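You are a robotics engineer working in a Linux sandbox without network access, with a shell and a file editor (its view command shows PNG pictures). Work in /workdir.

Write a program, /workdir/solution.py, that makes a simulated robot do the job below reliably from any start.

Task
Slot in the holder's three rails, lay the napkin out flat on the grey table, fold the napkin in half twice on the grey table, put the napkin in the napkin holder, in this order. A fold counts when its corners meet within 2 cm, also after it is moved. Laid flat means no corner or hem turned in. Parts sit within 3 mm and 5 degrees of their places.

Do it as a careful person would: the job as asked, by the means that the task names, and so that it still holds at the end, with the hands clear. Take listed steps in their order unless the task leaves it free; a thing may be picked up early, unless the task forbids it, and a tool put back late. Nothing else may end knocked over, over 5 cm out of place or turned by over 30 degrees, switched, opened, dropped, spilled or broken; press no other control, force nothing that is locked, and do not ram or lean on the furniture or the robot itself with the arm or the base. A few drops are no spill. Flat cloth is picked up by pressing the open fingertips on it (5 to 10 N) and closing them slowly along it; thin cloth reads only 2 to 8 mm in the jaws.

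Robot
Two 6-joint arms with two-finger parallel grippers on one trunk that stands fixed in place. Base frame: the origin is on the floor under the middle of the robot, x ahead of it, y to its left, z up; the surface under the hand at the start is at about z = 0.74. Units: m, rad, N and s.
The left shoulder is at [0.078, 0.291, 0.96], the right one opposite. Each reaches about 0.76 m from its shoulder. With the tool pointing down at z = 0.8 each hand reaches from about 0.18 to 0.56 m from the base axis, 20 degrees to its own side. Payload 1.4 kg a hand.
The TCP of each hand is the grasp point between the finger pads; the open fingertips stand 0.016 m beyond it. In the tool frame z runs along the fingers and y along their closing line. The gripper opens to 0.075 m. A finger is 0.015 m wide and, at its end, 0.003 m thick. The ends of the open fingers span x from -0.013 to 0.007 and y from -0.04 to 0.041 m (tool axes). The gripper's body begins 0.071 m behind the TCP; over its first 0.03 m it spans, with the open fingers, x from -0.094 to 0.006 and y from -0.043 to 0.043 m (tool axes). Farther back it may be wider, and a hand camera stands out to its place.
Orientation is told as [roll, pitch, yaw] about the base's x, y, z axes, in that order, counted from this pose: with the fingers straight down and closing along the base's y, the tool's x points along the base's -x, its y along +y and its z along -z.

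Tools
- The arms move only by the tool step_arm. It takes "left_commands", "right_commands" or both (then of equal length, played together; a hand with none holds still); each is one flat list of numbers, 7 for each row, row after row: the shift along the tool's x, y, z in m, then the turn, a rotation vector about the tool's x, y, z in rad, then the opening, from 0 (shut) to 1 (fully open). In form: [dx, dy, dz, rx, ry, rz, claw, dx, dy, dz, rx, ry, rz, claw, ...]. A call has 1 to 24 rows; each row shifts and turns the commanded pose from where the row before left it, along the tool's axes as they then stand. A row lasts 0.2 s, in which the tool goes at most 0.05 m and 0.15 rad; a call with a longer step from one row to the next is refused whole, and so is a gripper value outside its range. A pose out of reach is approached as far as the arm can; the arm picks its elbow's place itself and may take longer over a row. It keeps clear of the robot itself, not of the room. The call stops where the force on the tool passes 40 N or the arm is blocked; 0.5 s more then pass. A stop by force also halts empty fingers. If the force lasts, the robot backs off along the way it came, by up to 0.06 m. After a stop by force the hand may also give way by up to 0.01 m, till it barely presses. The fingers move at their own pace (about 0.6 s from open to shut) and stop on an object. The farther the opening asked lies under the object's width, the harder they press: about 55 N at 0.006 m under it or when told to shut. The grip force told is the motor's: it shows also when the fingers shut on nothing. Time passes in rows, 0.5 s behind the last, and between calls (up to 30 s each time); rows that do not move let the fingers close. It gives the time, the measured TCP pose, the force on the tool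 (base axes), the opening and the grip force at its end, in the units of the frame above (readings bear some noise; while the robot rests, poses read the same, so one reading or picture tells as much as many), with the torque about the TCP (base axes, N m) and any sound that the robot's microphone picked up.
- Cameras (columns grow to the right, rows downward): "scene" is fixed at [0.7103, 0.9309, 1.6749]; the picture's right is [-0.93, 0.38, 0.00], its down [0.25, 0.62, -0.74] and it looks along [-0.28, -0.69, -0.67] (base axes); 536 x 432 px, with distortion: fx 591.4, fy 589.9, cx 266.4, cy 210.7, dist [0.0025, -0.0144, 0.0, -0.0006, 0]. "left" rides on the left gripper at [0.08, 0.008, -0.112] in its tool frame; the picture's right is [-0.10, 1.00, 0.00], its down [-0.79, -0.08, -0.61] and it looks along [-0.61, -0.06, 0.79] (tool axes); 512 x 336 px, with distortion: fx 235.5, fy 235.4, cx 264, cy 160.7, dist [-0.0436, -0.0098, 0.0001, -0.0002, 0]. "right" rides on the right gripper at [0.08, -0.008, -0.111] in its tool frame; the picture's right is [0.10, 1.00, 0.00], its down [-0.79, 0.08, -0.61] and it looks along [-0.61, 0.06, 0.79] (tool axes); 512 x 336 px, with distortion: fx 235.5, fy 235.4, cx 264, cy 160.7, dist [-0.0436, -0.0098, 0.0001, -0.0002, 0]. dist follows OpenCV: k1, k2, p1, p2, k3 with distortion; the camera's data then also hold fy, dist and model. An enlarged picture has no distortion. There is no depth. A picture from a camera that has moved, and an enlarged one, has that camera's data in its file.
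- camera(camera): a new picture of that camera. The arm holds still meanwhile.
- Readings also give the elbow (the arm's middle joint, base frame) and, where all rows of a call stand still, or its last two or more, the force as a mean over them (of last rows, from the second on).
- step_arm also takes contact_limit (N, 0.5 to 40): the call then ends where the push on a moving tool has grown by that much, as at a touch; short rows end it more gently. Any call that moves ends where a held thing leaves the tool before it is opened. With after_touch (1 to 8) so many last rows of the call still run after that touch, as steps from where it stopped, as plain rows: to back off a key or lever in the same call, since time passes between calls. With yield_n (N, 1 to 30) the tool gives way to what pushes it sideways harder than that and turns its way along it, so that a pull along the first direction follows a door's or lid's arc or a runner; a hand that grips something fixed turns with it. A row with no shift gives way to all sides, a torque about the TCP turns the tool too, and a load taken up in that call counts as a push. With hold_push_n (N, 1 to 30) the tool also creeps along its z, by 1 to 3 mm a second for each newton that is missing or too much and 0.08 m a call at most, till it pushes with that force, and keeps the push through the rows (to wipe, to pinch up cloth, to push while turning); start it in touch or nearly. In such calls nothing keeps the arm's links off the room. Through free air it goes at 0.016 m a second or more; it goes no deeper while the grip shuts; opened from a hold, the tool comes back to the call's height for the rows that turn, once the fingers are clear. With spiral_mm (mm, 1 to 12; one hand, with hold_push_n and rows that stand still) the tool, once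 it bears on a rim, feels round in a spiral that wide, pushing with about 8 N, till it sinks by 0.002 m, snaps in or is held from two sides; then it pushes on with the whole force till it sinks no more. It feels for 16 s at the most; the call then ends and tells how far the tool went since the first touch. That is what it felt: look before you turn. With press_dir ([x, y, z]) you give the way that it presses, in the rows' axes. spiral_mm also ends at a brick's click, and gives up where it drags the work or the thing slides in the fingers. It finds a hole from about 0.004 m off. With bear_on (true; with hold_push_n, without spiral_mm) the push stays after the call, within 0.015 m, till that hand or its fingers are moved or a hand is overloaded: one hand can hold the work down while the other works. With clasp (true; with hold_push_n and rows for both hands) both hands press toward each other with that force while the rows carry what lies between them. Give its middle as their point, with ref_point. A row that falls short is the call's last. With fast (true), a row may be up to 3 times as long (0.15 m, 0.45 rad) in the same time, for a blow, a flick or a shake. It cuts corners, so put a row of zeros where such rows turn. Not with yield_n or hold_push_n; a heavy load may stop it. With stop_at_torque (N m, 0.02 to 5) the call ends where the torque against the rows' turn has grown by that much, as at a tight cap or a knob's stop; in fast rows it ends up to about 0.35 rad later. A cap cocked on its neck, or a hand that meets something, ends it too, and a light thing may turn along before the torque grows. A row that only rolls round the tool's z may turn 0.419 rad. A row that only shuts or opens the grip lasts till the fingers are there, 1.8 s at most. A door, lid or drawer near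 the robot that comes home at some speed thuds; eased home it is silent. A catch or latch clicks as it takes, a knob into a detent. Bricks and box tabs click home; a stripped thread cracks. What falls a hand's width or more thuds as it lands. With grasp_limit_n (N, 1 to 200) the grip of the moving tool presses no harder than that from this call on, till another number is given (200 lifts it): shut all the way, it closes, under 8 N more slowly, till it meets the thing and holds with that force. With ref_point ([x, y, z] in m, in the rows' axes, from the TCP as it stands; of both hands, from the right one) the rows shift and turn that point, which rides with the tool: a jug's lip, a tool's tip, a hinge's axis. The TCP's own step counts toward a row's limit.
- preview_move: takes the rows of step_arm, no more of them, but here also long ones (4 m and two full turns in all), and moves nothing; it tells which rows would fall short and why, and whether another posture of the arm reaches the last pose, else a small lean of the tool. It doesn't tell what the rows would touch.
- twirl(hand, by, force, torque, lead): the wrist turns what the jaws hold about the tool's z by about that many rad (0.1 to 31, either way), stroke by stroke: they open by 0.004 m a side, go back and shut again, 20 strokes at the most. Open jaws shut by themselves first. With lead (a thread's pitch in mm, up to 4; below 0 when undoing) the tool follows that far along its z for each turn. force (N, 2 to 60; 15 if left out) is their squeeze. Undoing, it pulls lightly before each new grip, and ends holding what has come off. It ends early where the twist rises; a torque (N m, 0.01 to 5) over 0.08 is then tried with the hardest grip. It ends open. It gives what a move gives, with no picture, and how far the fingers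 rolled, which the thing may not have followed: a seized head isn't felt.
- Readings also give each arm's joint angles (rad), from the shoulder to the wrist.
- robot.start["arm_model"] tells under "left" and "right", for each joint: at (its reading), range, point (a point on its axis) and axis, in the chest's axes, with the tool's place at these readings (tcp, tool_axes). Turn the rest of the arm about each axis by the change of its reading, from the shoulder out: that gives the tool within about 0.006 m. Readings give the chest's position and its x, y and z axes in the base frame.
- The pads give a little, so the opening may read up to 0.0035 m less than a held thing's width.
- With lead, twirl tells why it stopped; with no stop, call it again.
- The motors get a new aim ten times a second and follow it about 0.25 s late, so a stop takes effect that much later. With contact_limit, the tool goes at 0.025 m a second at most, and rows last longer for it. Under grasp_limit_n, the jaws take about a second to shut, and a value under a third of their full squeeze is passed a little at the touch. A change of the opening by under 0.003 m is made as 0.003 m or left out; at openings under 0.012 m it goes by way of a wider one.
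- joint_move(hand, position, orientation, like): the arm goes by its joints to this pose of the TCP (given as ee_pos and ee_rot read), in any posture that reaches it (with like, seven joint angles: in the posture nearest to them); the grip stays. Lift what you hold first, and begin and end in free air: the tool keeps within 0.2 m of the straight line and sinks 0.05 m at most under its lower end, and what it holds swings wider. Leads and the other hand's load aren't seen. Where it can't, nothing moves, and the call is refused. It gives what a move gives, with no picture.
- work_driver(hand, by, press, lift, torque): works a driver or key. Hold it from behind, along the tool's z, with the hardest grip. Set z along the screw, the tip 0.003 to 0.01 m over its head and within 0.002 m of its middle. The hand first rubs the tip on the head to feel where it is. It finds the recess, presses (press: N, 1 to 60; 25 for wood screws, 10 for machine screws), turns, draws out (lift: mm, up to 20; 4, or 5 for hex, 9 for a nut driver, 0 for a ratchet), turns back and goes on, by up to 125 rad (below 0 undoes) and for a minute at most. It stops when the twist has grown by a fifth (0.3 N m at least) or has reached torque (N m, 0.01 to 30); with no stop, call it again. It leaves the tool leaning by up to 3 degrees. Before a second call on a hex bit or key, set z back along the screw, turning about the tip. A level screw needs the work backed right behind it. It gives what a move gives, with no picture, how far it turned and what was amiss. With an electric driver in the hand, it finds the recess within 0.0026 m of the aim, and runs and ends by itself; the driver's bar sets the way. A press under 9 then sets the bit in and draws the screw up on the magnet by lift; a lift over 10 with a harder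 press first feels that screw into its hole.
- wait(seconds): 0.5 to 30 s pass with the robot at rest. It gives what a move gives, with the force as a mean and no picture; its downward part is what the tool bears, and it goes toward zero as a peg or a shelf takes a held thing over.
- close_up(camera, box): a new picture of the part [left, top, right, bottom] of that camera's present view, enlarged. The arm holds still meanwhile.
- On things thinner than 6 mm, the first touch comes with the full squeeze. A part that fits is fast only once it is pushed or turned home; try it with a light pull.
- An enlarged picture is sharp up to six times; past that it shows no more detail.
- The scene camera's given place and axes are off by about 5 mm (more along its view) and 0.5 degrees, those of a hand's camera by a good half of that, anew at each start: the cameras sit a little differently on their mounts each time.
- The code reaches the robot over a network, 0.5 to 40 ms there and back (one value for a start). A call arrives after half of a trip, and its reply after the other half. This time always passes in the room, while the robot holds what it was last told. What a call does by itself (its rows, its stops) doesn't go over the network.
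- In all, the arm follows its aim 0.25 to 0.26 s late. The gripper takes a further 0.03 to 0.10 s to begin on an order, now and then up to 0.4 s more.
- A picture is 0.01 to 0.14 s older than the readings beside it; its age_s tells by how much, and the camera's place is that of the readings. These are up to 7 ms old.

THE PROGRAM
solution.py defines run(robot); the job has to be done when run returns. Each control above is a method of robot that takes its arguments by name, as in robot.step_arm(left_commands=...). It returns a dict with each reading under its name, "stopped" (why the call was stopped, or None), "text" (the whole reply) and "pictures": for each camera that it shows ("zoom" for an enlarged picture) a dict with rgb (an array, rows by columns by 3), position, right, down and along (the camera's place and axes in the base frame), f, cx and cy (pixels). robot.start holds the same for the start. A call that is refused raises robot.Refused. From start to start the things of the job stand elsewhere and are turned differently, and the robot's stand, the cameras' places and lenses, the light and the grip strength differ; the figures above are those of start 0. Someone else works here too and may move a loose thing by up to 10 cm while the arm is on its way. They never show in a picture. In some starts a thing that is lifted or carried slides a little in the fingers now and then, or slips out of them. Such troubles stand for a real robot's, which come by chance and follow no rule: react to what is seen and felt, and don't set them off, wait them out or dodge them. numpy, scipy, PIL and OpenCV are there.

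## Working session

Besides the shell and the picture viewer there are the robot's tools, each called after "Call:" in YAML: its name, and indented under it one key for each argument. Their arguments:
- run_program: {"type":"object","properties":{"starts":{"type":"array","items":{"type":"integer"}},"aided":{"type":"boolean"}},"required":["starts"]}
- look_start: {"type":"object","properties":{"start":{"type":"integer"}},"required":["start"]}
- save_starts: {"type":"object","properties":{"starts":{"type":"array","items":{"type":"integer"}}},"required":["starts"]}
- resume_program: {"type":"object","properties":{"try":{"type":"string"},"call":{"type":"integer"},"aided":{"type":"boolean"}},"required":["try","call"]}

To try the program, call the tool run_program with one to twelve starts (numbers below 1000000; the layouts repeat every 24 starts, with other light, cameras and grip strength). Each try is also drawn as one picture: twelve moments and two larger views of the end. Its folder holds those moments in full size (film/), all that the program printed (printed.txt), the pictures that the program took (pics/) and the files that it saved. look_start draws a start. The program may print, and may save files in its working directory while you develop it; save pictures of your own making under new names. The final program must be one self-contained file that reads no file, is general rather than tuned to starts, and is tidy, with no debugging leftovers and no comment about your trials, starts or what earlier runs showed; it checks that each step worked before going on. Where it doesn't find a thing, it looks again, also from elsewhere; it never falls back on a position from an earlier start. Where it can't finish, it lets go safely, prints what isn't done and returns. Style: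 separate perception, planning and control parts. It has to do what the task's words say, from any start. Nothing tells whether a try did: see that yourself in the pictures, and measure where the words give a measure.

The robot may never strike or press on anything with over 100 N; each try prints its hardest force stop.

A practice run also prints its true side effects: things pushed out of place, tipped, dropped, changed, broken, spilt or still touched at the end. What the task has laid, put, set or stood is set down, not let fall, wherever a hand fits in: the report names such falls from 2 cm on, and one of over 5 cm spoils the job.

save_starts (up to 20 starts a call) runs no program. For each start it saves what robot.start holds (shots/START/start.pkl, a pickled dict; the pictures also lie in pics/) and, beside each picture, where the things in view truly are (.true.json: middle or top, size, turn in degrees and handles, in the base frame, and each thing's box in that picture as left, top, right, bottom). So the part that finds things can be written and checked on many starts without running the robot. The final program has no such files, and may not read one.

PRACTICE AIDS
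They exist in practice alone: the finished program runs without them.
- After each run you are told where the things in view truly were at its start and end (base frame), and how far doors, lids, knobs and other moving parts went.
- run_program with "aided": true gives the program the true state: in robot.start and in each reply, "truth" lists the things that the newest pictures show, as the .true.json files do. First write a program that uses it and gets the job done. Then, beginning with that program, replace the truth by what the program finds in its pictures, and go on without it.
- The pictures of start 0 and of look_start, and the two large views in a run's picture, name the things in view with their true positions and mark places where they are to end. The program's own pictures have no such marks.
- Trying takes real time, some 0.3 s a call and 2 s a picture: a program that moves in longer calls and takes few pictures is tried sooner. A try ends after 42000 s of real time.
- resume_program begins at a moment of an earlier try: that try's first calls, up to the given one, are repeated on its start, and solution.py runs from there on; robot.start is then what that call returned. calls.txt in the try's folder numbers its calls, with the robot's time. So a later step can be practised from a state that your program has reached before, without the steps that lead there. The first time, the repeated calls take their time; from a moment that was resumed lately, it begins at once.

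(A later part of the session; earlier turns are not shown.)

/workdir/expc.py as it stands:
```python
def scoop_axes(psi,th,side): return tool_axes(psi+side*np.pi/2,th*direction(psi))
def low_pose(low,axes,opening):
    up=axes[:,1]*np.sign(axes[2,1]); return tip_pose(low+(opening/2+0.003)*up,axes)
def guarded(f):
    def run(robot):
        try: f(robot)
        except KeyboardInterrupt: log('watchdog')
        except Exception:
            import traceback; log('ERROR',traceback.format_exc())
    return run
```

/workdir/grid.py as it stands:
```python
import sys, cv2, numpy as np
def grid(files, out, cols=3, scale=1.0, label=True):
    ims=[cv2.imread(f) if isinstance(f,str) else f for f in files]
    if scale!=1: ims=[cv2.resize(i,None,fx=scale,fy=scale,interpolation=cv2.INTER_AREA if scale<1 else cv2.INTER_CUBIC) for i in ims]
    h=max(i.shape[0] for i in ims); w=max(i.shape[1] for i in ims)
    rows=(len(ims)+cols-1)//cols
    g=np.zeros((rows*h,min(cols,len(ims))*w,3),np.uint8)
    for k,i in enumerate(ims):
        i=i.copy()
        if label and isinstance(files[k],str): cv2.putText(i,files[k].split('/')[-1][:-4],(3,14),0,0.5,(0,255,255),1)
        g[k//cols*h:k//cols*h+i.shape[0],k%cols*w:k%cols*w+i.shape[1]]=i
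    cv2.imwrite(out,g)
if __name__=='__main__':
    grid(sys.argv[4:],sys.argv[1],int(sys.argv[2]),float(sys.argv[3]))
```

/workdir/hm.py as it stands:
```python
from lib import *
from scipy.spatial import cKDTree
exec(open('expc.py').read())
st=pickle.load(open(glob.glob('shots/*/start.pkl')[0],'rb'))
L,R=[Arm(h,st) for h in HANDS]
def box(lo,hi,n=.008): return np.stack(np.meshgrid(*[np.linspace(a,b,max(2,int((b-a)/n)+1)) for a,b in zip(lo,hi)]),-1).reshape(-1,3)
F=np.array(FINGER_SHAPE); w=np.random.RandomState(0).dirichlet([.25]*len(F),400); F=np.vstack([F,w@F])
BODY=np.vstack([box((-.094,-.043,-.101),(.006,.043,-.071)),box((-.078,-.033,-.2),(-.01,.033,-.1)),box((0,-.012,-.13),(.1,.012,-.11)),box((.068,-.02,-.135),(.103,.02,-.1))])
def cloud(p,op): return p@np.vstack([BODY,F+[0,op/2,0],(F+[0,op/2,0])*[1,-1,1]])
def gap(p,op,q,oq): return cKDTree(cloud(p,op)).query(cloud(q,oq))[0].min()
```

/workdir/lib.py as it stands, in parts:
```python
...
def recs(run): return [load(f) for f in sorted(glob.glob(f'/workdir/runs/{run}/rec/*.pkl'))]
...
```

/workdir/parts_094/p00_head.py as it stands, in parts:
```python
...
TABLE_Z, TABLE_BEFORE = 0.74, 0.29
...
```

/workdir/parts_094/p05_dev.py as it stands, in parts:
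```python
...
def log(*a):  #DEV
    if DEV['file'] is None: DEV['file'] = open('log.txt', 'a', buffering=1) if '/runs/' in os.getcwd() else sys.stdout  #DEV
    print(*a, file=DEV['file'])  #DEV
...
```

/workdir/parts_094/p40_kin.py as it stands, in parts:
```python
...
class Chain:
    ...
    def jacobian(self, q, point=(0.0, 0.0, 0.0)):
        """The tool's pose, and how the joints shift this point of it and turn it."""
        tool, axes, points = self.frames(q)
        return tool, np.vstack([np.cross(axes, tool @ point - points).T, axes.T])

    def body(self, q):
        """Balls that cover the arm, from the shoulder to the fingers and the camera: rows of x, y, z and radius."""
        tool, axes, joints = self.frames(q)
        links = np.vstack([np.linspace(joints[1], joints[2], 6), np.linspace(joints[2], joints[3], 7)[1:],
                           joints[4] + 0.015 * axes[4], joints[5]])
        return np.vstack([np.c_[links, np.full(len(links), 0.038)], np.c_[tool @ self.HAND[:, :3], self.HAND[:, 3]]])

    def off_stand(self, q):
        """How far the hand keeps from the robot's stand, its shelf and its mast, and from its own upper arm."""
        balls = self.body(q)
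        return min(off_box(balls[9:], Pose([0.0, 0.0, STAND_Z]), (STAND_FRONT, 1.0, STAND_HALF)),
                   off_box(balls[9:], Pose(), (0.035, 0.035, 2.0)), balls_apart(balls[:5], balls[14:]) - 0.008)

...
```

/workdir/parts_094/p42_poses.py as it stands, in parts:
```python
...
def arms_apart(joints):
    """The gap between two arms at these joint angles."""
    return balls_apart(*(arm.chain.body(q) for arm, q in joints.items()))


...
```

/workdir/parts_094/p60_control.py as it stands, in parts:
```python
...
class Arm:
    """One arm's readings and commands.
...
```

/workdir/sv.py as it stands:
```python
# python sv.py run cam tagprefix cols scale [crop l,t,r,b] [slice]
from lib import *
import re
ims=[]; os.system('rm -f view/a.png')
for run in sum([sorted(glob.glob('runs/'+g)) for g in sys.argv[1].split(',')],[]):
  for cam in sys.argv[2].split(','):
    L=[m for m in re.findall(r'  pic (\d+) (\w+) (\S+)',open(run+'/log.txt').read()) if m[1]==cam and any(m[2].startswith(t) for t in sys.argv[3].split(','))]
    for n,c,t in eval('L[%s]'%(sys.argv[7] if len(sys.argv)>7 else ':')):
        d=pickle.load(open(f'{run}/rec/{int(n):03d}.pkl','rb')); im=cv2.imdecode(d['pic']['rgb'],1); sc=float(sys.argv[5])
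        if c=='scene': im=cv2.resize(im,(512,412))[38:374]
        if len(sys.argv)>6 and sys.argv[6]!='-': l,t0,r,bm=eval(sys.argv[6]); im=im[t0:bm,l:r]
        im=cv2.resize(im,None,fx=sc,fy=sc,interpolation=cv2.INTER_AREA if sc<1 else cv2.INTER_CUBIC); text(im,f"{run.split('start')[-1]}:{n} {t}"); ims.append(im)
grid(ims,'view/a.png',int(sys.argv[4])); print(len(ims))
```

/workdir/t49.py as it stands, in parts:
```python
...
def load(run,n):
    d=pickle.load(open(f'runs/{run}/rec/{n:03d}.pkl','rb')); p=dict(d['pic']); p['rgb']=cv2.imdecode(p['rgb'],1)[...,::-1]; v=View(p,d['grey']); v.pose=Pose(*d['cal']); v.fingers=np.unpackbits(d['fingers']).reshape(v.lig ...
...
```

View /workdir/view/a.png

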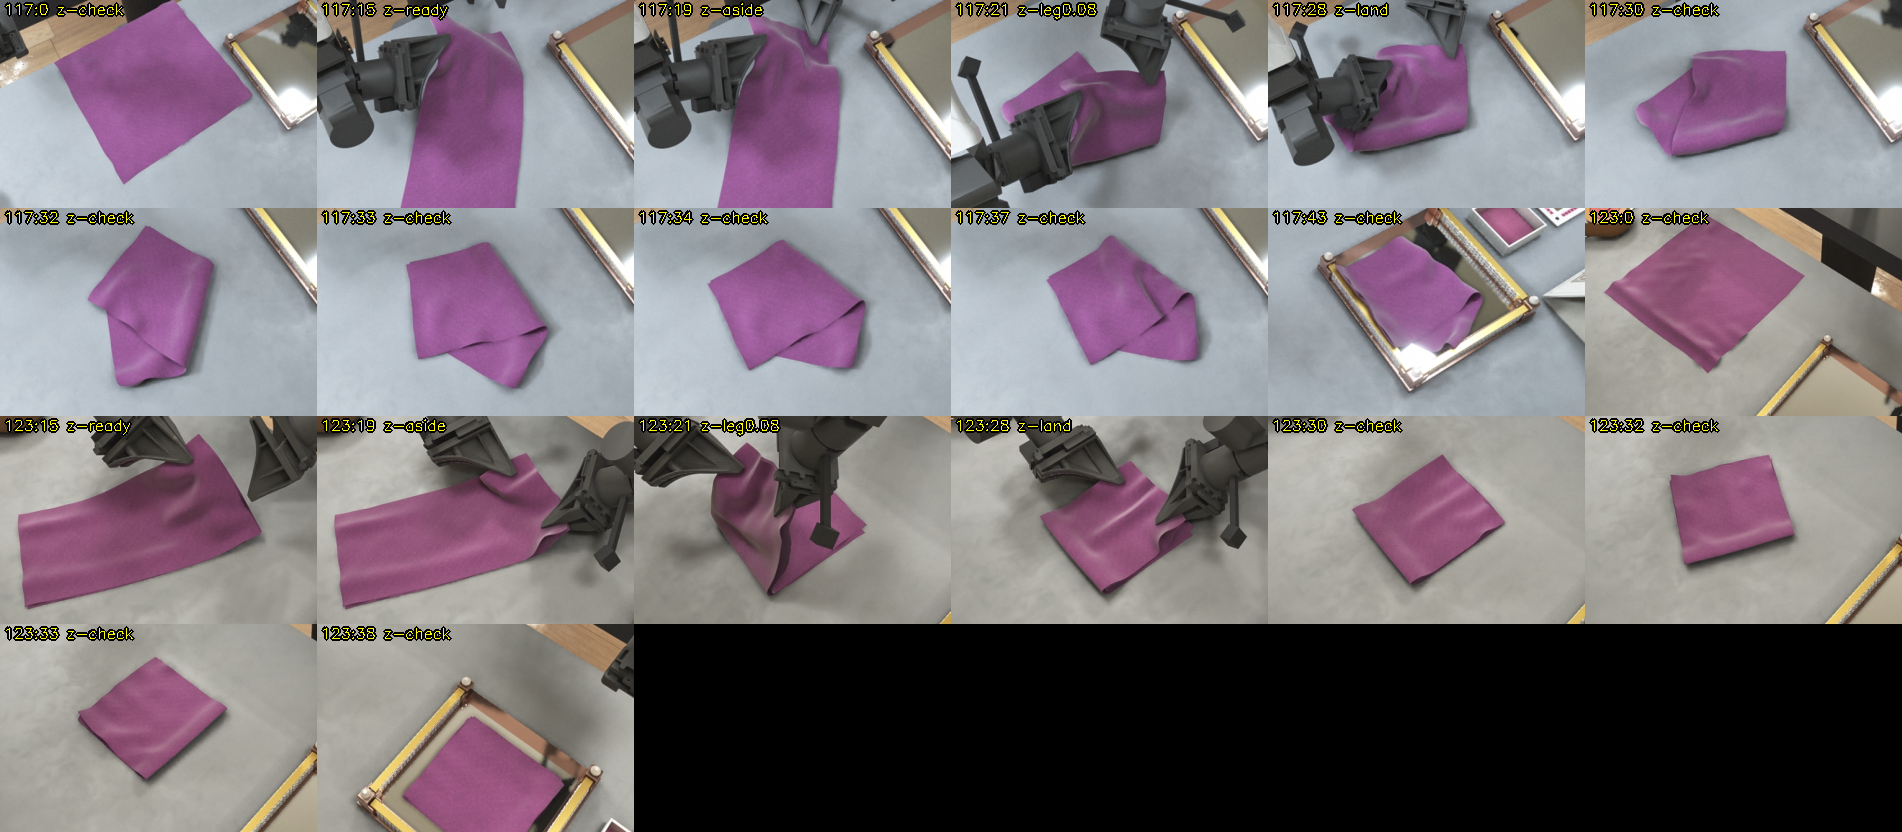

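```bash
cd /workdir && grep -n -B12 -A6 "TEXT stopped" runs/100_start117/log.txt | cut -c1-260; grep -n -A4 "hem across" runs/101_start123/log.txt | cut -c1-260;  grep -n -B7 "hem across" runs/101_start123/log.txt | cut -c1-260; cat parts/p40*
```

```text
91-  corner left (-1, 1) 133 [-9.   9.7  0. ] 0.023
92-    t=680.0 real=166 l n=22 tip=[312.2 -44.4 781.6] miss=[ 12.4 -12.2  19.8] rot=[-3.2 -3.7 -0.8] lag=[  0.  12. -19. -96.  16. -26.] F=[-0.7, 4.6, 3.2] w=0.0728 gf=0.0 
93-    t=680.0 real=166 r n=22 tip=[ 370.9 -133.4  832.3] miss=[-6.5  0.3 -0.9] rot=[ 0.6  1.5 -0. ] lag=[  9. -25.   4.  17. -24.  22.] F=[0.4, -0.9, -3.1] w=0.0019 gf=49.5 
94-    t=680.9 real=167 l n=1 tip=[319.  -45.2 785.7] miss=[  5.6 -11.4  15.8] rot=[-2.9 -2.6 -1. ] lag=[ -7. -32. -20. -89.  11. -52.] F=[-0.1, 0.3, -2.8] w=0.0728 gf=0.1 
95-    t=680.9 real=167 r n=1 tip=[ 364.5 -132.8  831.2] miss=[-0.  -0.4  0.2] rot=[ 0.1 -0.2  0. ] lag=[  9.  16.  13.  15. -25.  19.] F=[-0.2, -0.7, 1.5] w=0.0019 gf=49.6 
96-    t=681.6 real=169 l n=1 tip=[319.9 -48.5 791. ] miss=[ 4.7 -8.1 10.5] rot=[-2.2 -2.1 -0.6] lag=[ -7. -31. -19. -85. -10. -48.] F=[-0.1, -0.2, -3.9] w=0.0728 gf=0.1 
97-    t=682.3 real=170 l n=1 tip=[319.8 -48.7 790.8] miss=[ 4.9 -7.9 10.7] rot=[-2.3 -2.3 -0.2] lag=[ -5. -30. -19. -87.  21. -45.] F=[-1.3, -1.1, -3.9] w=0.0728 gf=0.1 
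98-  pic 15 scene z-ready
99-NAPKIN z-ready open 0.44 top 0.848 [[347, -24, 741], [639, -174, 742], [642, -180, 741], [347, -25, 741]] sides [  1. 328.   7. 333.]
100-HEM ready 0.0728 0.0019 [[-28, -32, 1], [299, -7, 2], [305, -11, 1], [-27, -33, 1], [-38, -67, 51], [44, -116, 91]]
101-  pic 16 left ready
102-  hem across [0.003 0.068]
103:    TEXT stopped in row 11 (left hand): the force on the tool passed its limit at 46 N (the readings are from after the stop); the commanded pose is now the measured one
104-    t=685.1 real=177 l n=24 tip=[366.  -80.9 769.8] miss=[21.5  5.3 13.2] rot=[ 21.2 -34.9 -46.4] lag=[ -139.    48.   161.  -385.  -381. -1010.] F=[-0.4, 0.4, 2.1] w=0.0749 gf=0.0 stopped in row 11 (left hand): the force on the tool passed its limit at 46
105-    t=685.1 real=177 r n=24 tip=[ 362.1 -133.2  829.6] miss=[-11.9 -21.7 -62.9] rot=[-12.2 -24.3   1.8] lag=[ -37.   59.  156. -343.  136. -277.] F=[0.2, -0.8, -1.2] w=0.0019 gf=50.2 stopped in row 11 (left hand): the force on the tool passed its limit at 
106-  pic 17 scene z-at
107-NAPKIN z-at open 0.44 top 0.845 [[346, -24, 741], [638, -174, 742], [640, -180, 741], [346, -25, 741]] sides [  1. 328.   6. 332.]
108-HEM at 0.0749 0.0019 [[-29, -32, 1], [299, -7, 2], [303, -12, 1], [-28, -33, 1], [19, -69, 31], [41, -116, 89]]
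109-  pic 18 left at
88:  hem across [0.022 0.07 ]
89-    t=444.8 real=169 l n=24 tip=[384.1 -44.1 779.7] miss=[-0.1  1.7  3.4] rot=[ 2.9 -5.4 -5.8] lag=[-10.  21.   8. -24. -14. -34.] F=[-0.6, -0.9, 3.1] w=0.0728 gf=0.1 
90-    t=444.8 real=169 r n=24 tip=[ 345.4 -108.5  774. ] miss=[ 4.8 -1.9 -7.3] rot=[-2.4 -5.4  0.1] lag=[  4.  17.   7. -17.  18. -29.] F=[1.0, -0.9, 3.8] w=0.002 gf=24.4 
91-    t=445.9 real=172 l n=3 tip=[381.8 -39.6 779.6] miss=[ 2.2 -2.8  3.5] rot=[-0.4 -0.6 -0. ] lag=[ -9.  19.   7. -20. -13. -20.] F=[-0.4, -2.3, 3.1] w=0.0728 gf=0.0 
92-    t=445.9 real=172 r n=3 tip=[ 346.2 -108.2  765.8] miss=[ 3.9 -2.2  0.9] rot=[-0.3 -0.7 -0.1] lag=[  3.  13.   6.  -0.  17. -33.] F=[1.7, -2.3, 3.1] w=0.002 gf=24.6 
81-  corner left (-1, 1) 128 [-6.  -1.7  0. ] 0.012
82-    t=439.3 real=154 l n=23 tip=[322.4 -11.8 798.6] miss=[ 2.3 -0.3  2.9] rot=[-0.4 -0.5  0. ] lag=[  6.  17. -11. -28.  14.  12.] F=[-0.6, 2.9, 3.5] w=0.0728 gf=0.0 
83-    t=439.3 real=154 r n=23 tip=[367.8 -87.4 832. ] miss=[-3.3 -1.3 -0.6] rot=[0.3 0.8 0.3] lag=[  6. -25. -11.  32. -25.   8.] F=[-1.5, 0.0, -4.1] w=0.002 gf=24.4 
84-  pic 15 scene z-ready
85-NAPKIN z-ready open 0.43 top 0.861 [[361, 24, 750], [653, -141, 741], [653, -147, 742], [366, 28, 753]] sides [  7. 336.   6. 336.]
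86-HEM ready 0.0728 0.002 [[-21, -10, 10], [314, 2, 1], [318, -3, 2], [-19, -4, 13], [-35, -61, 59], [43, -101, 92]]
87-  pic 16 left ready
88:  hem across [0.022 0.07 ]


# =============================================================================
# Planning: what the arms can reach
# =============================================================================

def balls_apart(one, two):
    """The gap between two sets of balls, each with rows of x, y, z and radius."""
    return float((np.linalg.norm(one[:, None, :3] - two[None, :, :3], axis=-1) - one[:, None, 3] - two[None, :, 3]).min())


def off_box(balls, frame, half):
    """How far balls keep from a box, given by the pose of its middle and its half sizes."""
    return float((np.linalg.norm(np.maximum(np.abs(frame.inverse() @ balls[:, :3]) - half, 0), axis=1) - balls[:, 3]).min())


class Chain:
    """One arm's kinematics, from the robot's arm model. Works on the six joints that move."""

    MOVING = [0, 1, 3, 4, 5, 6]
    MARGIN = np.array([0.05, 0.06, 0.05, 0.05, 0.05, 0.08])
    LEAST_BEND = 0.25
    HAND = np.array([[-0.044, 0, -0.125, 0.036], [0.085, 0, -0.122, 0.018], [0.03, 0, -0.122, 0.018],
                     [-0.003, 0, -0.005, 0.022], [-0.012, 0, -0.045, 0.032]]
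                    + [[x, y, -0.085, 0.024] for x in (-0.074, -0.016) for y in (-0.026, 0.026)])

    def __init__(self, model, chest):
        self.zero = np.array(model["at"])[self.MOVING]
        self.points = chest @ np.array(model["point"])[self.MOVING]
        self.axes = np.array([unit(a) for a in np.array(model["axis"])[self.MOVING]]) @ chest.R.T
        self.tool = chest @ Pose(model["tcp"], Rotation.from_matrix(np.array(model["tool_axes"]).T).as_matrix())
        self.low, self.high = (np.array(model["range"])[self.MOVING].T + [self.MARGIN, -self.MARGIN])
        upper, fore = unit(self.points[2] - self.points[1]), unit(self.points[3] - self.points[2])
        self.low[2] = self.zero[2] - np.arccos(upper @ fore) + self.LEAST_BEND
        self.base = self.points[0]

    def frames(self, q):
        """The tool's pose, and each joint's axis and a point on it."""
        R, p, axes, points = np.eye(3), np.zeros(3), [], []
        for axis, point, angle in zip(self.axes, self.points, q - self.zero):
            axes.append(R @ axis)
            points.append(R @ point + p)
            R = R @ rot(axis * angle)
            p = points[-1] - R @ point
        return Pose(p, R) @ self.tool, np.array(axes), np.array(points)

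    def forward(self, q):
        return self.frames(q)[0]

    def jacobian(self, q, point=(0.0, 0.0, 0.0)):
        """The tool's pose, and how the joints shift this point of it and turn it."""
        tool, axes, points = self.frames(q)
        return tool, np.vstack([np.cross(axes, tool @ point - points).T, axes.T])

    def body(self, q):
        """Balls that cover the arm, from the shoulder to the fingers and the camera: rows of x, y, z and radius."""
        tool, axes, joints = self.frames(q)
        links = np.vstack([np.linspace(joints[1], joints[2], 6), np.linspace(joints[2], joints[3], 7)[1:],
                           joints[4] + 0.015 * axes[4], joints[5]])
        return np.vstack([np.c_[links, np.full(len(links), 0.038)], np.c_[tool @ self.HAND[:, :3], self.HAND[:, 3]]])

    def off_stand(self, q):
        """How far the hand keeps from the robot's stand, its shelf and its mast, and from its own upper arm."""
        balls = self.body(q)
        return min(off_box(balls[9:], Pose([0.0, 0.0, STAND_Z]), (STAND_FRONT, 1.0, STAND_HALF)),
                   off_box(balls[9:], Pose(), (0.035, 0.035, 2.0)), balls_apart(balls[:5], balls[14:]) - 0.008)

    def offset_by(self, offsets):
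        """This chain for joints that truly stand so much beyond their readings."""
        other = copy.copy(self)
        other.zero = self.zero - offsets
        return other

    def solve(self, pose, q=None):
        """The joint angles for a pose, and whether they reach it. If not, the fingertips' place comes before the axes."""
        watch()  #DEV
        tip = pose @ FINGERTIP
        if q is None:
            side, out = self.axes[0, 2], heading(pose @ [-0.044, 0, -0.166] - self.base)
            roll = wrap(heading(pose.R[:, 1]) - np.pi / 2 - out)
            q = np.array([side * out, 0.5, 1.6, 0.8, np.pi / 2, -side * roll])
        q = np.clip(q, self.low, self.high)
        aim = pose.R
        for count in range(34):
            tool, slopes = self.jacobian(q, FINGERTIP)
            aim = tool.R if count == 28 else aim
            error = np.r_[tip - tool @ FINGERTIP, rotvec(aim @ tool.R.T)]
            if norm(error) < 1e-4:
                break
            weights = np.r_[[1.0] * 3, [0.1 if count < 4 else 0.03] * 3]
            slopes, pull, free = slopes * weights[:, None], error * weights, np.ones(6, bool)
            for _ in range(3):
                step = np.linalg.solve((slopes * free).T @ (slopes * free) + 5e-5 * np.eye(6), (slopes * free).T @ pull)
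                stuck = (q <= self.low) & (step < 0) | (q >= self.high) & (step > 0)
                if not stuck.any():
                    break
                free &= ~stuck
            room = np.where(step > 0, self.high - q, q - self.low) + 1e-4
            step *= min(1.0, (np.minimum(room + (room < 2e-4), 0.4) / np.maximum(np.abs(step), 1e-9)).min())
            q = np.clip(q + step * (0.5 if 10 < count < 28 else 1.0), self.low, self.high)
        return q, norm(error[:3]) < 1e-3 and norm(rotvec(pose.R @ tool.R.T)) < 4e-3

    def nearest(self, pose):
        """The reachable pose that is nearest to this one."""
        return self.forward(self.solve(pose)[0])

    def reaches(self, pose):
        return self.solve(pose)[1]
```

```bash
cd /workdir && cat lib.py; cat > t68.py <<'EOF'
from hm import *
print(L.chain.low,L.chain.high)
for run in ('099','100','101'):
  for d in recs(run+'*'):
    if d['cam']=='left' and d['tag'] in('ready','at','in'):
        ql,qr=d['qs']['left'],d['qs']['right']; print(run,d['tag'],ql.round(2),'gap',round(arms_apart({L:ql,R:qr}),3),'stand',round(L.chain.off_stand(ql),3),'low',((L.chain.body(ql)[9:,2]-L.chain.body(ql)[9:,3]-TABLE_Z)*1000).round(),d['r']['left_torque'])
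EOF
python t68.py; python sv.py '100*' scene,left z-ready,ready,z-at,at 4 0.9
```

```text
import glob,pickle,json,sys,time,os
src=''.join(open(f).read() for f in sorted(glob.glob('/workdir/parts/p[0-9]*.py')))
exec(compile(src,'all_parts','exec'))
from grid import grid
np.set_printoptions(precision=4, suppress=True, linewidth=170)
def big(v,s=1): return cv2.resize(v.rgb[...,::-1].copy(),None,fx=s,fy=s,interpolation=cv2.INTER_CUBIC)
def dots(im,P,col,s=1,r=1):
    for p in np.reshape(P,(-1,2)): cv2.circle(im,tuple((((p+.5)*s-.5)*16).astype(int)),int(r*16),col,-1,cv2.LINE_AA,4)
def text(im,t,y=14): cv2.putText(im,t,(3,y),0,0.5,(0,0,0),3); cv2.putText(im,t,(3,y),0,0.5,(0,255,255),1)
def load(f):
    d=pickle.load(open(f,'rb')); d['pic']['rgb']=cv2.imdecode(d['pic']['rgb'],1)[...,::-1].copy(); d['view']=View(d['pic'],d['grey']); d['file']=f
    d['pose']={h:Pose(d['r'][h+'_ee_pos'],Rotation.from_euler('xyz',d['r'][h+'_ee_rot']).as_matrix()@FINGERS_DOWN) for h in HANDS}
    if 'cal' in d: d['view'].pose=Pose(*d['cal']); d['pose']={h:Pose(*d['tools'][h]) for h in HANDS}
    if d['cam']!='scene': d['view'].mark_fingers(d['pose'][d['cam']],d['r'][d['cam']+'_gripper_width'])
    if 'fingers' in d: d['view'].fingers=np.unpackbits(d['fingers']).reshape(d['view'].light.shape)>0
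    return d
def recs(run): return [load(f) for f in sorted(glob.glob(f'/workdir/runs/{run}/rec/*.pkl'))]
def shot(k):
    return pickle.load(open(f'/workdir/shots/{k}/start.pkl','rb')), json.load(open(f'/workdir/shots/{k}/pics/000_scene.true.json'))['things']
[-2.5331 -1.4759  0.4901 -1.4859  0.0849 -1.9795] [2.9694 1.9995 3.0043 1.4859 3.0567 1.9795]
099 ready [ 1.11  0.49  2.41 -0.75  1.95 -0.52] gap 0.071 stand 0.053 low [265. 228. 190. 195. 132. 130.  67. 101.  58.  74. 125. 156.  89. 120.] [0.04, 0.06, 0.05]
099 in [ 1.1   0.77  2.02 -0.65  1.93 -0.53] gap 0.006 stand 0.069 low [232. 197. 162. 168. 104. 103.  38.  73.  30.  46.  98. 129.  62.  92.] [-0.09, -0.05, 0.06]
099 ready [ 1.1   0.5   2.41 -0.76  1.95 -0.52] gap 0.079 stand 0.051 low [263. 225. 188. 192. 129. 127.  64.  98.  54.  70. 122. 153.  86. 117.] [0.03, 0.08, -0.03]
099 ready [ 1.1   0.51  2.4  -0.75  1.94 -0.52] gap 0.07 stand 0.053 low [263. 226. 188. 193. 129. 128.  64.  99.  55.  71. 123. 154.  87. 118.] [0.1, 0.07, -0.08]
099 in [ 1.1   0.76  2.04 -0.64  1.95 -0.52] gap 0.021 stand 0.068 low [233. 198. 163. 167. 104. 103.  39.  73.  29.  45.  97. 128.  61.  92.] [-0.51, -0.32, -0.03]
099 at [ 0.93  0.73  2.35 -0.96  1.5  -1.68] gap 0.061 stand 0.051 low [217. 177. 137. 144.  79.  78. 102.  98.  31.  41.  45.  89.  48.  92.] [0.09, 0.06, 0.05]
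100 ready [ 1.12  0.5   2.45 -0.73  1.95 -0.5 ] gap 0.092 stand 0.04 low [262. 223. 185. 185. 121. 120.  60.  92.  43.  61. 112. 143.  78. 108.] [0.0, 0.1, -0.03]
100 at [ 1.04  0.66  2.18 -0.58  1.88 -0.58] gap 0.048 stand 0.077 low [247. 211. 175. 170. 107. 105.  52.  81.  24.  43.  94. 124.  62.  93.] [0.06, 0.16, -0.12]
101 ready [ 1.05  0.44  2.59 -0.93  1.86 -0.5 ] gap 0.072 stand 0.049 low [263. 224. 184. 194. 130. 129.  57.  94.  57.  72. 128. 156.  88. 116.] [0.09, 0.04, -0.11]
101 at [ 0.82  0.71  2.46 -1.08  1.36 -1.7 ] gap 0.056 stand 0.055 low [218. 177. 136. 147.  83.  82.  99.  99.  39.  48.  51.  97.  52.  98.] [0.05, 0.1, 0.09]
4
```

View /workdir/view/a.png

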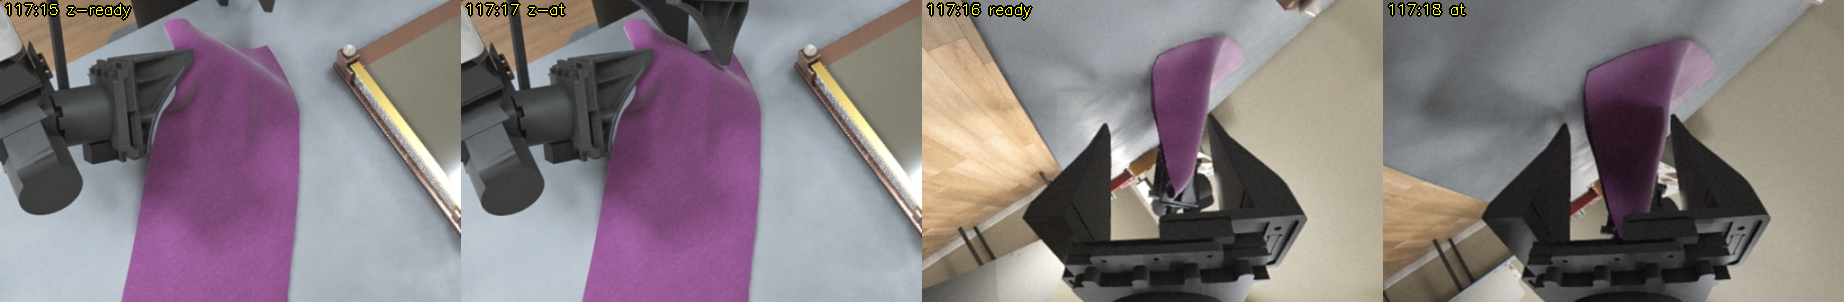

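```bash
cd /workdir && grep -n " l n=\|TEXT\|RESYNC\|UNREACH" runs/100_start117/log.txt | sed -n 8,40p | cut -c1-220; tail -n +417 runs/100_start117/calls.txt | sed -n 40,60p | cut -c1-250
```

```text
35:    t=626.1 real=24 l n=1 tip=[401.4 -25.5 744.2] miss=[ 4.6  0.1 10.8] rot=[-0.  -1.7 -0.3] lag=[ 17. -50.  33. -27.  33. -32.] F=[5.1, -4.5, 1.0] w=0.0441 gf=0.0 
37:    t=626.8 real=26 l n=1 tip=[403.9 -25.3 744.4] miss=[ 2.2 -0.2 10.6] rot=[-0.1 -1.   0. ] lag=[ 16. -69.  28. -16.  35. -29.] F=[5.9, -5.7, -1.7] w=0.0441 gf=0.0 
39:    t=627.5 real=27 l n=1 tip=[402.  -22.5 744.6] miss=[ 4.  -2.9 10.4] rot=[-0.5 -1.1 -0. ] lag=[ 16. -64.  19.  15.  31. -29.] F=[4.5, -4.4, -3.4] w=0.0442 gf=0.0 
41:    t=629.1 real=31 l n=5 tip=[404.7 -24.9 742.5] miss=[ 1.3 -0.5 -8.5] rot=[-0.1 -0.6 -0.1] lag=[ 11.  33.  26. -48.  21. -20.] F=[-2.1, 2.0, 10.2] w=0.044 gf=0.1 
44:    t=631.0 real=35 l n=7 tip=[404.3 -24.7 741.9] miss=[ 0.4 -0.1  0.5] rot=[ 0.1 -0.8 -0.5] lag=[ 11.  15.  53. -28.  19. -14.] F=[3.2, -2.6, 11.6] w=0.044 gf=0.1 
48:    t=633.0 real=39 l n=7 tip=[408.2 -26.2 742.6] miss=[-3.9  1.5 -0.6] rot=[ 0.1  0.3 -0.6] lag=[  3.  27.  38. -20.   9. -15.] F=[-0.9, 0.8, 11.0] w=0.0018 gf=48.7 
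50:    t=634.1 real=43 l n=3 tip=[405.1 -22.2 744. ] miss=[-0.8 -2.5  9.9] rot=[-0.7 -0.7 -0.7] lag=[  5. -58.   4.  11.  13. -14.] F=[-1.4, 0.4, -1.9] w=0.0018 gf=49.0 
55:    t=639.7 real=59 l n=24 tip=[458.8  59.1 906.6] miss=[ 3.4  2.4 14.1] rot=[ 1.1 -3.6  2.2] lag=[ 3. -9. -8. 10. 46. 17.] F=[-7.5, 7.0, -3.3] w=0.0018 gf=49.2 
57:    t=640.8 real=62 l n=2 tip=[462.2  63.8 908.2] miss=[-0.  -2.2 12.5] rot=[ 0.3 -1.9 -1.1] lag=[  3. -11.   1.   4.  40.   8.] F=[-6.5, 4.7, -1.5] w=0.0019 gf=48.7 
59:    t=646.1 real=78 l n=24 tip=[ 329.3 -158.9  748.3] miss=[-2.5 -0.5  5.6] rot=[-0.1 -1.3 -1.6] lag=[  1. -74.  86. -55.   0.  -1.] F=[4.4, -6.8, -0.3] w=0.0018 gf=48.2 
61:    t=646.9 real=80 l n=1 tip=[ 328.4 -159.9  748.4] miss=[-1.6  0.6  5.5] rot=[ 0.3 -1.2 -1.4] lag=[ 18. -76.  67. -43.  31. -33.] F=[7.2, -9.5, -1.5] w=0.0018 gf=49.2 
63:    t=647.6 real=83 l n=1 tip=[ 328.  -160.5  747.8] miss=[-1.2  1.2  6.1] rot=[ 0.1 -0.4 -0.2] lag=[ 19. -71.  55. -31.  31. -29.] F=[6.2, -10.1, -1.4] w=0.0018 gf=48.7 
65:    t=648.3 real=84 l n=1 tip=[ 328.1 -160.4  747.8] miss=[-1.3  1.1  6.1] rot=[ 0.1 -0.4  0. ] lag=[ 19. -71.  55. -31.  31. -26.] F=[6.7, -10.2, -1.0] w=0.0018 gf=49.2 
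71:    t=653.7 real=98 l n=7 tip=[ 331.9 -148.9  762.2] miss=[-2.1 -5.6 14.5] rot=[-1.  -1.5 -1.2] lag=[  3. -62.  24. -17.  -8. -28.] F=[6.3, -8.1, -1.8] w=0.0018 gf=48.4 
72:    t=654.4 real=100 l n=1 tip=[ 332.4 -150.7  769.9] miss=[-2.6 -3.7  6.8] rot=[-0.1 -1.3 -1. ] lag=[ 22. -60.  25. -14.  27. -37.] F=[6.7, -6.7, -1.9] w=0.0018 gf=48.9 
73:    t=655.1 real=102 l n=1 tip=[ 328.6 -151.3  768.6] miss=[ 1.2 -3.1  8.1] rot=[-0.6 -0.8 -0.3] lag=[ 19. -58.  21.  13.  27. -32.] F=[6.5, -5.6, -1.7] w=0.0018 gf=48.8 
74:    t=655.9 real=104 l n=1 tip=[ 330.5 -154.8  772.7] miss=[-0.7  0.3  4.1] rot=[-0.4 -0.3 -0.2] lag=[ 16. -60.   7.   4.  22. -32.] F=[0.4, 0.0, -2.5] w=0.0018 gf=48.8 
82:    t=666.8 real=133 l n=20 tip=[335.2 -85.4 818.6] miss=[-0.7 -3.9 13.2] rot=[-0.7 -2.1 -1.3] lag=[  3. -62.  18.  15.   0. -32.] F=[5.6, -6.0, -0.9] w=0.0178 gf=0.0 
89:    t=674.8 real=152 l n=12 tip=[393.  -62.3 810.5] miss=[-1.7  1.8  9.5] rot=[ 0.5 -1.2 -1.3] lag=[ 19. -50.  90. -26.  37. -32.] F=[-4.0, 4.8, 0.6] w=0.0728 gf=0.1 
92:    t=680.0 real=166 l n=22 tip=[312.2 -44.4 781.6] miss=[ 12.4 -12.2  19.8] rot=[-3.2 -3.7 -0.8] lag=[  0.  12. -19. -96.  16. -26.] F=[-0.7, 4.6, 3.2] w=0.0728 gf=0.0 
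94:    t=680.9 real=167 l n=1 tip=[319.  -45.2 785.7] miss=[  5.6 -11.4  15.8] rot=[-2.9 -2.6 -1. ] lag=[ -7. -32. -20. -89.  11. -52.] F=[-0.1, 0.3, -2.8] w=0.0728 gf=0.1 
96:    t=681.6 real=169 l n=1 tip=[319.9 -48.5 791. ] miss=[ 4.7 -8.1 10.5] rot=[-2.2 -2.1 -0.6] lag=[ -7. -31. -19. -85. -10. -48.] F=[-0.1, -0.2, -3.9] w=0.0728 gf=0.1 
97:    t=682.3 real=170 l n=1 tip=[319.8 -48.7 790.8] miss=[ 4.9 -7.9 10.7] rot=[-2.3 -2.3 -0.2] lag=[ -5. -30. -19. -87.  21. -45.] F=[-1.3, -1.1, -3.9] w=0.0728 gf=0.1 
103:    TEXT stopped in row 11 (left hand): the force on the tool passed its limit at 46 N (the readings are from after the stop); the commanded pose is now the measured one
104:    t=685.1 real=177 l n=24 tip=[366.  -80.9 769.8] miss=[21.5  5.3 13.2] rot=[ 21.2 -34.9 -46.4] lag=[ -139.    48.   161.  -385.  -381. -1010.] F=[-0.4, 0.4, 2.1] w=0.0749 gf=0.0 stopped in row 11 (left hand): the 
111:    t=689.9 real=190 l n=21 tip=[376.  -62.6 756.7] miss=[ 1.9  3.4 -3. ] rot=[1.7 0.4 0.2] lag=[-15.   7.  10.  32.  -9. -32.] F=[-0.8, -1.7, 3.9] w=0.0022 gf=39.3 
115:    t=694.5 real=205 l n=20 tip=[ 292.9  -28.9 1037.4] miss=[-0.8 -2.1 -0.3] rot=[ 1.1  0.2 -0.4] lag=[ 18.  -5. -44.  40.  22.  15.] F=[1.0, 1.1, -3.8] w=0.0022 gf=40.1 
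120:    t=700.1 real=218 l n=24 tip=[ 570.4 -109.   876. ] miss=[-37.3   3.5 -31.9] rot=[-1.9 -5.9 -0.4] lag=[  3.  37. -61.   6.  21. -14.] F=[-7.7, 5.5, -1.7] w=0.0022 gf=39.5 
122:    t=701.8 real=223 l n=6 tip=[528.6 -99.2 833.7] miss=[ 4.6 -6.3 10.3] rot=[-0.2 -1.4 -0.9] lag=[ 14. -23. -21.  -1.  18.   1.] F=[7.3, -5.0, -1.5] w=0.0022 gf=39.4 
130:    t=704.0 real=231 l n=7 tip=[486.5 -89.9 795.8] miss=[ 5.  -2.7  6.1] rot=[-0.3 -1.1 -0.2] lag=[  7.  20.   1. -20.  16. -29.] F=[0.7, 0.7, 2.7] w=0.0022 gf=39.4 
138:    t=706.2 real=240 l n=8 tip=[442.5 -75.2 751. ] miss=[ 1.5 -2.7  2.8] rot=[-0.  -0.2 -0.4] lag=[  9.  15.   6.  -4.   9. -24.] F=[0.3, 0.7, 4.4] w=0.0022 gf=40.1 
143:    t=707.0 real=243 l n=1 tip=[442.6 -76.3 751.3] miss=[ 1.4 -1.6  2.5] rot=[ 0.2 -0.  -0.2] lag=[  9. -29. -17.  26. -14. -27.] F=[-0.6, -0.7, -2.8] w=0.0022 gf=40.0 
145:    t=707.8 real=246 l n=1 tip=[444.  -78.4 753.7] miss=[ 0.   0.5 -0. ] rot=[ 0.3  0.1 -0.1] lag=[  9. -32. -17.  29. -15. -31.] F=[0.4, 1.0, -3.8] w=0.0022 gf=39.3 
456 655.9 s step_arm
457 659.1 s step_arm
458 659.1 s camera
459 659.2 s close_up
460 660.5 s step_arm
461 662.1 s step_arm
462 666.8 s step_arm
463 668.4 s step_arm
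464 669.2 s step_arm
465 670.0 s step_arm
466 670.0 s camera
467 671.8 s step_arm
468 674.8 s step_arm
469 674.8 s camera
470 680.0 s step_arm
471 680.9 s step_arm
472 681.6 s step_arm
473 682.3 s step_arm
474 682.4 s close_up
475 682.4 s camera
476 685.1 s step_arm
```

```bash
cd /workdir && cat > t69.py <<'EOF'
import glob,re,sys,numpy as np
for d in sorted(glob.glob('runs/'+sys.argv[1])):
  for h in 'lr':
    seg=[];out=[]
    def flush():
        global seg
        if len(seg)>5: m=np.median(seg,0); out.append(f'{len(seg)}:{m[1]:.0f},{m[2]:.0f},{m[3]:.0f}')
        seg=[]
    for l in open(d+'/log.txt'):
        if f' {h} n=' in l:
            seg.append([float(v) for v in re.search(r'lag=\[([^\]]*)',l).group(1).split()])
            if 'stopped' in l: flush(); out.append('STOP'+('(left the tool)' if 'left the' in l else ''))
            if len(seg)>=60: flush()
        if 'RESYNC '+h in l or 'RESYNC refused' in l: flush(); out.append('RESYNC'+'!'*('refused' in l))
    flush(); print(d[-3:],h,' '.join(out))
EOF
python t69.py '061_start*'; grep -h "TEXT" runs/061_start*/log.txt | sed 's/[0-9.]\+/N/g' | cut -c1-220 | sort | uniq -c | sort -rn | head -20
```

```text
112 l 60:-16,14,-2 60:-16,14,4 60:-8,16,-8 60:-1,24,-17 60:3,14,-2 60:4,18,-17 52:-0,14,-10
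112 r 60:21,4,0 60:21,-4,8 60:17,6,2 60:23,0,2 60:24,5,11 36:10,3,7
113 l 60:-6,-4,-4 40:14,-6,2 RESYNC 60:9,12,-3 60:15,12,-8 60:16,14,-16 60:18,6,-5 53:3,9,-4
113 r 18:12,8,-3 RESYNC 60:10,8,1 60:-2,14,-4 60:-4,11,2 60:11,8,2 56:4,9,-2
114 l 60:-14,-1,-10 60:6,5,-6 60:16,3,-4 32:22,6,8 STOP 60:20,11,15 35:-21,15,-4 STOP(left the tool) 60:-4,15,4 24:-22,16,-12
114 r 60:0,8,-7 60:18,8,-13 STOP 60:16,4,10 38:20,8,6 STOP(left the tool) 60:11,8,4 26:16,9,6
115 l 60:-13,6,-6 60:-4,8,4 60:-4,10,-6 60:17,16,-6 60:19,9,2 60:24,0,17 60:20,10,2 10:16,10,23
115 r 60:12,-10,-1 60:23,8,8 60:25,6,7 60:6,4,1 60:11,5,-4 19:-10,11,-6
116 l 60:14,12,-13 60:10,24,-6 60:-0,26,-17 60:-28,8,5 60:-10,0,18 56:12,6,10
116 r 60:-4,0,-8 60:2,-8,1 60:18,-14,-14 60:10,-2,-12 60:-4,12,-7 20:-5,5,6
117 l 60:8,14,-2 60:2,22,-16 60:2,14,-7 17:-23,-1,-11 STOP(left the tool) 60:-10,12,-4 54:-18,6,-16 RESYNC RESYNC STOP STOP RESYNC 60:-3,24,-10 57:-14,2,3 RESYNC! STOP STOP 11:46,-5,21 RESYNC RESYNC! RESYNC 7:26,-8,2
117 r 60:12,-0,8 24:20,14,6 RESYNC RESYNC STOP STOP 60:20,7,-4 60:10,4,7 23:29,5,-12 RESYNC! RESYNC STOP STOP 11:37,0,-3 RESYNC RESYNC! RESYNC RESYNC 10:20,8,3
118 l 42:-8,6,-4 STOP(left the tool) 60:10,12,-6 60:-28,8,-11 60:-40,18,-11 60:-12,2,12 60:6,8,0 56:-22,18,-12
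118 r 60:-24,12,-2 60:-6,8,-0 60:-10,16,-3 60:-20,4,11 60:-4,4,3 15:-4,13,1
119 l 60:15,6,-12 60:-4,16,6 30:23,-6,17 STOP(left the tool) 60:-4,2,4 60:6,12,-6 60:-10,13,-6 57:-12,14,-7
119 r 60:19,-1,-1 13:13,-3,50 STOP(left the tool) 60:14,8,1 60:12,8,4 60:10,16,-0 60:8,-3,3 7:16,5,12
120 l 60:-8,-8,-6 60:6,2,-3 60:-4,9,5 60:-2,8,-2 60:-18,8,-8 60:-8,16,-14
120 r 60:12,-2,8 60:14,16,-14 60:12,8,5 60:12,7,5 46:9,12,-3
121 l 60:-18,6,-8 60:22,-10,6 60:-2,2,5 60:2,3,17 60:16,6,10 60:17,13,10 9:-16,15,12
121 r 60:16,4,5 60:22,-2,-12 60:25,8,2 60:18,4,2 58:20,12,-3
122 l 60:-9,11,-12 60:11,0,-4 60:-0,4,0 60:6,23,-14 60:-6,20,-14 60:-2,16,-12 59:-13,8,21
122 r 60:6,5,2 60:12,12,-8 60:10,13,-1 60:8,12,-4 60:2,-3,-4 10:9,2,2
123 l 60:12,10,-10 60:16,7,-8 60:21,2,-4 60:27,3,17 60:22,10,16 19:12,13,-15
123 r 60:2,12,2 60:14,8,-0 60:19,4,7 60:22,8,2 47:24,8,-4
      4     TEXT stopped in row N (left hand): the held thing left the tool; the commanded pose is now the measured one
      3     TEXT left hand out of reach, approached as far as the arm can: row N (row N: the arm would meet the other arm; short by N m and N rad)
      2     TEXT stopped in row N (left hand): the arm was blocked; the commanded pose is now the measured one
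      2     TEXT stopped in row N (left hand): the arm was blocked (arm near the other arm); the commanded pose is now the measured one
      2     TEXT right hand out of reach, approached as far as the arm can: row N (row N: the arm would meet the other arm; short by N m and N rad)
      2     TEXT left hand out of reach, approached as far as the arm can: row N (row N: joint N at its end (N is at the shoulder); short by N m and N rad)
      1     TEXT stopped in row N (left hand): the force on the tool passed its limit at N N (the readings are from after the stop); the commanded pose is now the measured one
      1     TEXT left hand out of reach, approached as far as the arm can: row N (row N: the arm is stretched; short by N m and N rad)
      1     TEXT left hand out of reach, approached as far as the arm can: row N (row N: joint N, N at its end (N is at the shoulder); short by N m and N rad)
```

```bash
cd /workdir && cat > t70.py <<'EOF'
from hm import *
for run in sys.argv[1:]:
  last=None
  for f in sorted(glob.glob(f'runs/{run}*/rec/*.pkl'))[:30]:
    d=pickle.load(open(f,'rb'))
    if d['r']['time_s']==last: continue
    last=d['r']['time_s']; s=f"{run} {d['tag']:10s}"
    for h,A in(('left',L),):
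        J=A.chain.jacobian(d['qs'][h])[1]; tau=J.T@np.r_[d['r'][h+'_wrist_force'],d['r'][h+'_torque']]
        s+=f" {(d['lag'][h]*1000).round().astype(int)} {(-tau/Arm.STIFFNESS*1000).round().astype(int)} diff {((d['lag'][h]+tau/Arm.STIFFNESS)*1000).round().astype(int)}"
    print(s)
EOF
python t70.py 100 101
```

```text
100 z-check    [ -9 -27  23   1 -12  10] [ -3   3  18 109   1   9] diff [  -6  -30    5 -108  -13    1]
100 over       [  9  32 -19  20  20  -6] [   7  -19  -37 -289    7  -37] diff [  2  50  19 309  12  31]
100 corner     [ 13 -22  20  -9  -4  18] [ -2   6  30 191  -4  24] diff [  15  -29  -10 -200    0   -6]
100 corner     [-12 -53  49 -39   2 -22] [   3    0   -9 -131  -14  -25] diff [-15 -53  58  92  16   3]
100 over       [-16 -43  23 -26 -22 -17] [ -4   4  20 118   1  21] diff [ -12  -47    3 -143  -23  -38]
100 corner     [-16 -43  23 -26 -22 -17] [ -4   4  22 123  11  13] diff [ -12  -48    1 -149  -33  -29]
100 corner     [-16 -43  23 -26 -22 -17] [ -8   4  23 130  19  13] diff [  -8  -48    0 -156  -41  -29]
100 hems       [ 18 -16  15 -27  16 -27] [   6  -16  -37 -246  -13  -37] diff [ 12   0  52 220  29  11]
100 z-pinched  [  5 -58   4  11  13 -14] [ -4 -13 -10 -24  12  -1] diff [  9 -45  14  34   1 -13]
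100 z-laid     [ 19 -71  55 -31  31 -26] [  4  22  37 290 -13 -25] diff [  15  -93   17 -321   44   -1]
100 before     [ 16 -60  12  -1  22 -32] [  4 -16 -11 -28 -23   5] diff [ 12 -45  23  28  45 -37]
100 trace      [  3 -60  18  15   2 -30] [ -1   6  26 170  -6 -15] diff [   4  -65   -7 -155    8  -15]
100 corner     [ 17 -46  30 -29  25 -26] [   3   -7  -14 -152    4  -22] diff [ 14 -39  44 123  21  -4]
100 z-ready    [ -5 -30 -19 -87  21 -45] [ -9 -19 -11 -57  54 -19] diff [  4 -11  -7 -30 -33 -26]
100 z-at       [0 0 0 0 0 0] [-2  9  3  9  5  8] diff [ 2 -9 -3 -9 -5 -8]
100 z-aside    [-15   7  10  32  -9 -32] [-9 23 15 89 25  9] diff [ -6 -16  -5 -57 -34 -40]
100 z-leg0.0   [ 18  -5 -44  40  22  15] [  6 -16 -17 -41 -14   2] diff [ 12  12 -27  80  37  13]
100 z-leg0.08  [ 14 -23 -21  -1  18   1] [  5   0  23 140  -1  31] diff [   9  -24  -44 -140   18  -30]
100 z-leg0.045 [  7  20   1 -20  16 -29] [  7  17  10  38 -20   4] diff [  0   4  -9 -58  36 -34]
100 z-leg0.0   [  9  15   6  -4   9 -24] [  5  25  13  71 -25   8] diff [  4 -10  -6 -76  34 -31]
100 z-land     [  9 -32 -17  29 -15 -31] [  7 -24 -15 -78  -6 -26] diff [  2  -8  -2 107  -8  -5]
100 z-left     [-11 -44  11  48 -17 -22] [ -8 -16  -3 -42  34 -13] diff [ -3 -27  14  91 -51  -9]
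101 z-check    [ -2 -13   9 -11  24  22] [-2  3 17 95  6 14] diff [   0  -15   -8 -105   18    8]
101 over       [  0  29 -11  14  12 -18] [   8  -14  -31 -272    2  -41] diff [ -8  43  21 286  10  23]
101 corner     [  8 -22  10 -11 -21   9] [  3   3  22 141 -21  24] diff [   5  -25  -13 -152    0  -15]
101 corner     [ -8  31 -18  19  -4 -18] [   6   -8  -19 -184  -15  -34] diff [-14  39   0 203  10  17]
101 over       [ -9 -22  11  -8  -9  13] [ -3   4  21 113   0  14] diff [  -5  -25  -10 -121   -9   -1]
101 corner     [ -9 -22  11  -8  -9  13] [ -5   6  23 120   5  13] diff [  -4  -28  -13 -128  -14    0]
101 corner     [ -9 -22  11  -8  -9  13] [-5  4 18 96  9 10] diff [  -4  -26   -7 -104  -18    3]
101 hems       [  8  24 -15 -14 -15 -18] [   3  -10  -29 -187  -14  -26] diff [  5  34  13 173  -1   8]
101 z-pinched  [  1 -33  -6  12  12  -7] [  5 -17 -10  -7 -11   2] diff [ -4 -16   4  19  23  -8]
101 z-laid     [ -7 -32 -15  19 -17  -5] [  0 -21  -9  20   6  -4] diff [ -7 -11  -6  -1 -22  -2]
101 before     [ 12 -31 -16  -9 -22  10] [ 10 -14  -3  21 -60  15] diff [  2 -17 -13 -30  38  -5]
101 trace      [ -9 -32  17   9 -14 -17] [  5   5  27 171 -26  -9] diff [ -14  -36  -10 -162   11   -8]
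101 corner     [ 12  25 -13  10  20 -18] [   3  -16  -36 -260    4  -30] diff [  8  41  24 270  15  12]
101 z-ready    [  6  17 -11 -28  14  12] [  6  10  -3  10 -34  20] diff [  0   7  -8 -38  48  -8]
101 z-at       [ -9  19   7 -20 -13 -20] [-10  19  16  73  26   6] diff [  1   0  -8 -93 -39 -26]
101 z-aside    [ -6  26  10 -25  -4 -14] [-5 17 13 64  8  3] diff [ -2   9  -2 -89 -12 -17]
101 z-leg0.0   [ 15 -20 -14  16  19  19] [  3 -17 -19 -48  -5   0] diff [12 -3  4 65 23 19]
101 z-leg0.08  [ 12 -35  19 -37  15  10] [  7  -4  18 107  -7  23] diff [   5  -32    0 -144   23  -13]
101 z-leg0.045 [ 13  25  17 -47  23 -18] [-3 22 19 69  9  9] diff [  15    2   -3 -116   14  -27]
101 z-leg0.0   [ 10  26  18 -34   9   3] [-1 23 17 75  1 21] diff [  10    3    1 -109    8  -18]
101 z-land     [ 10  26  16 -29   9   3] [ 5 23 18 76 -9 20] diff [   5    3   -2 -105   18  -17]
101 z-left     [ -4 -21  10  26  -6 -18] [ -8 -17  -1 -45  32 -15] diff [  4  -5  12  71 -38  -3]
```

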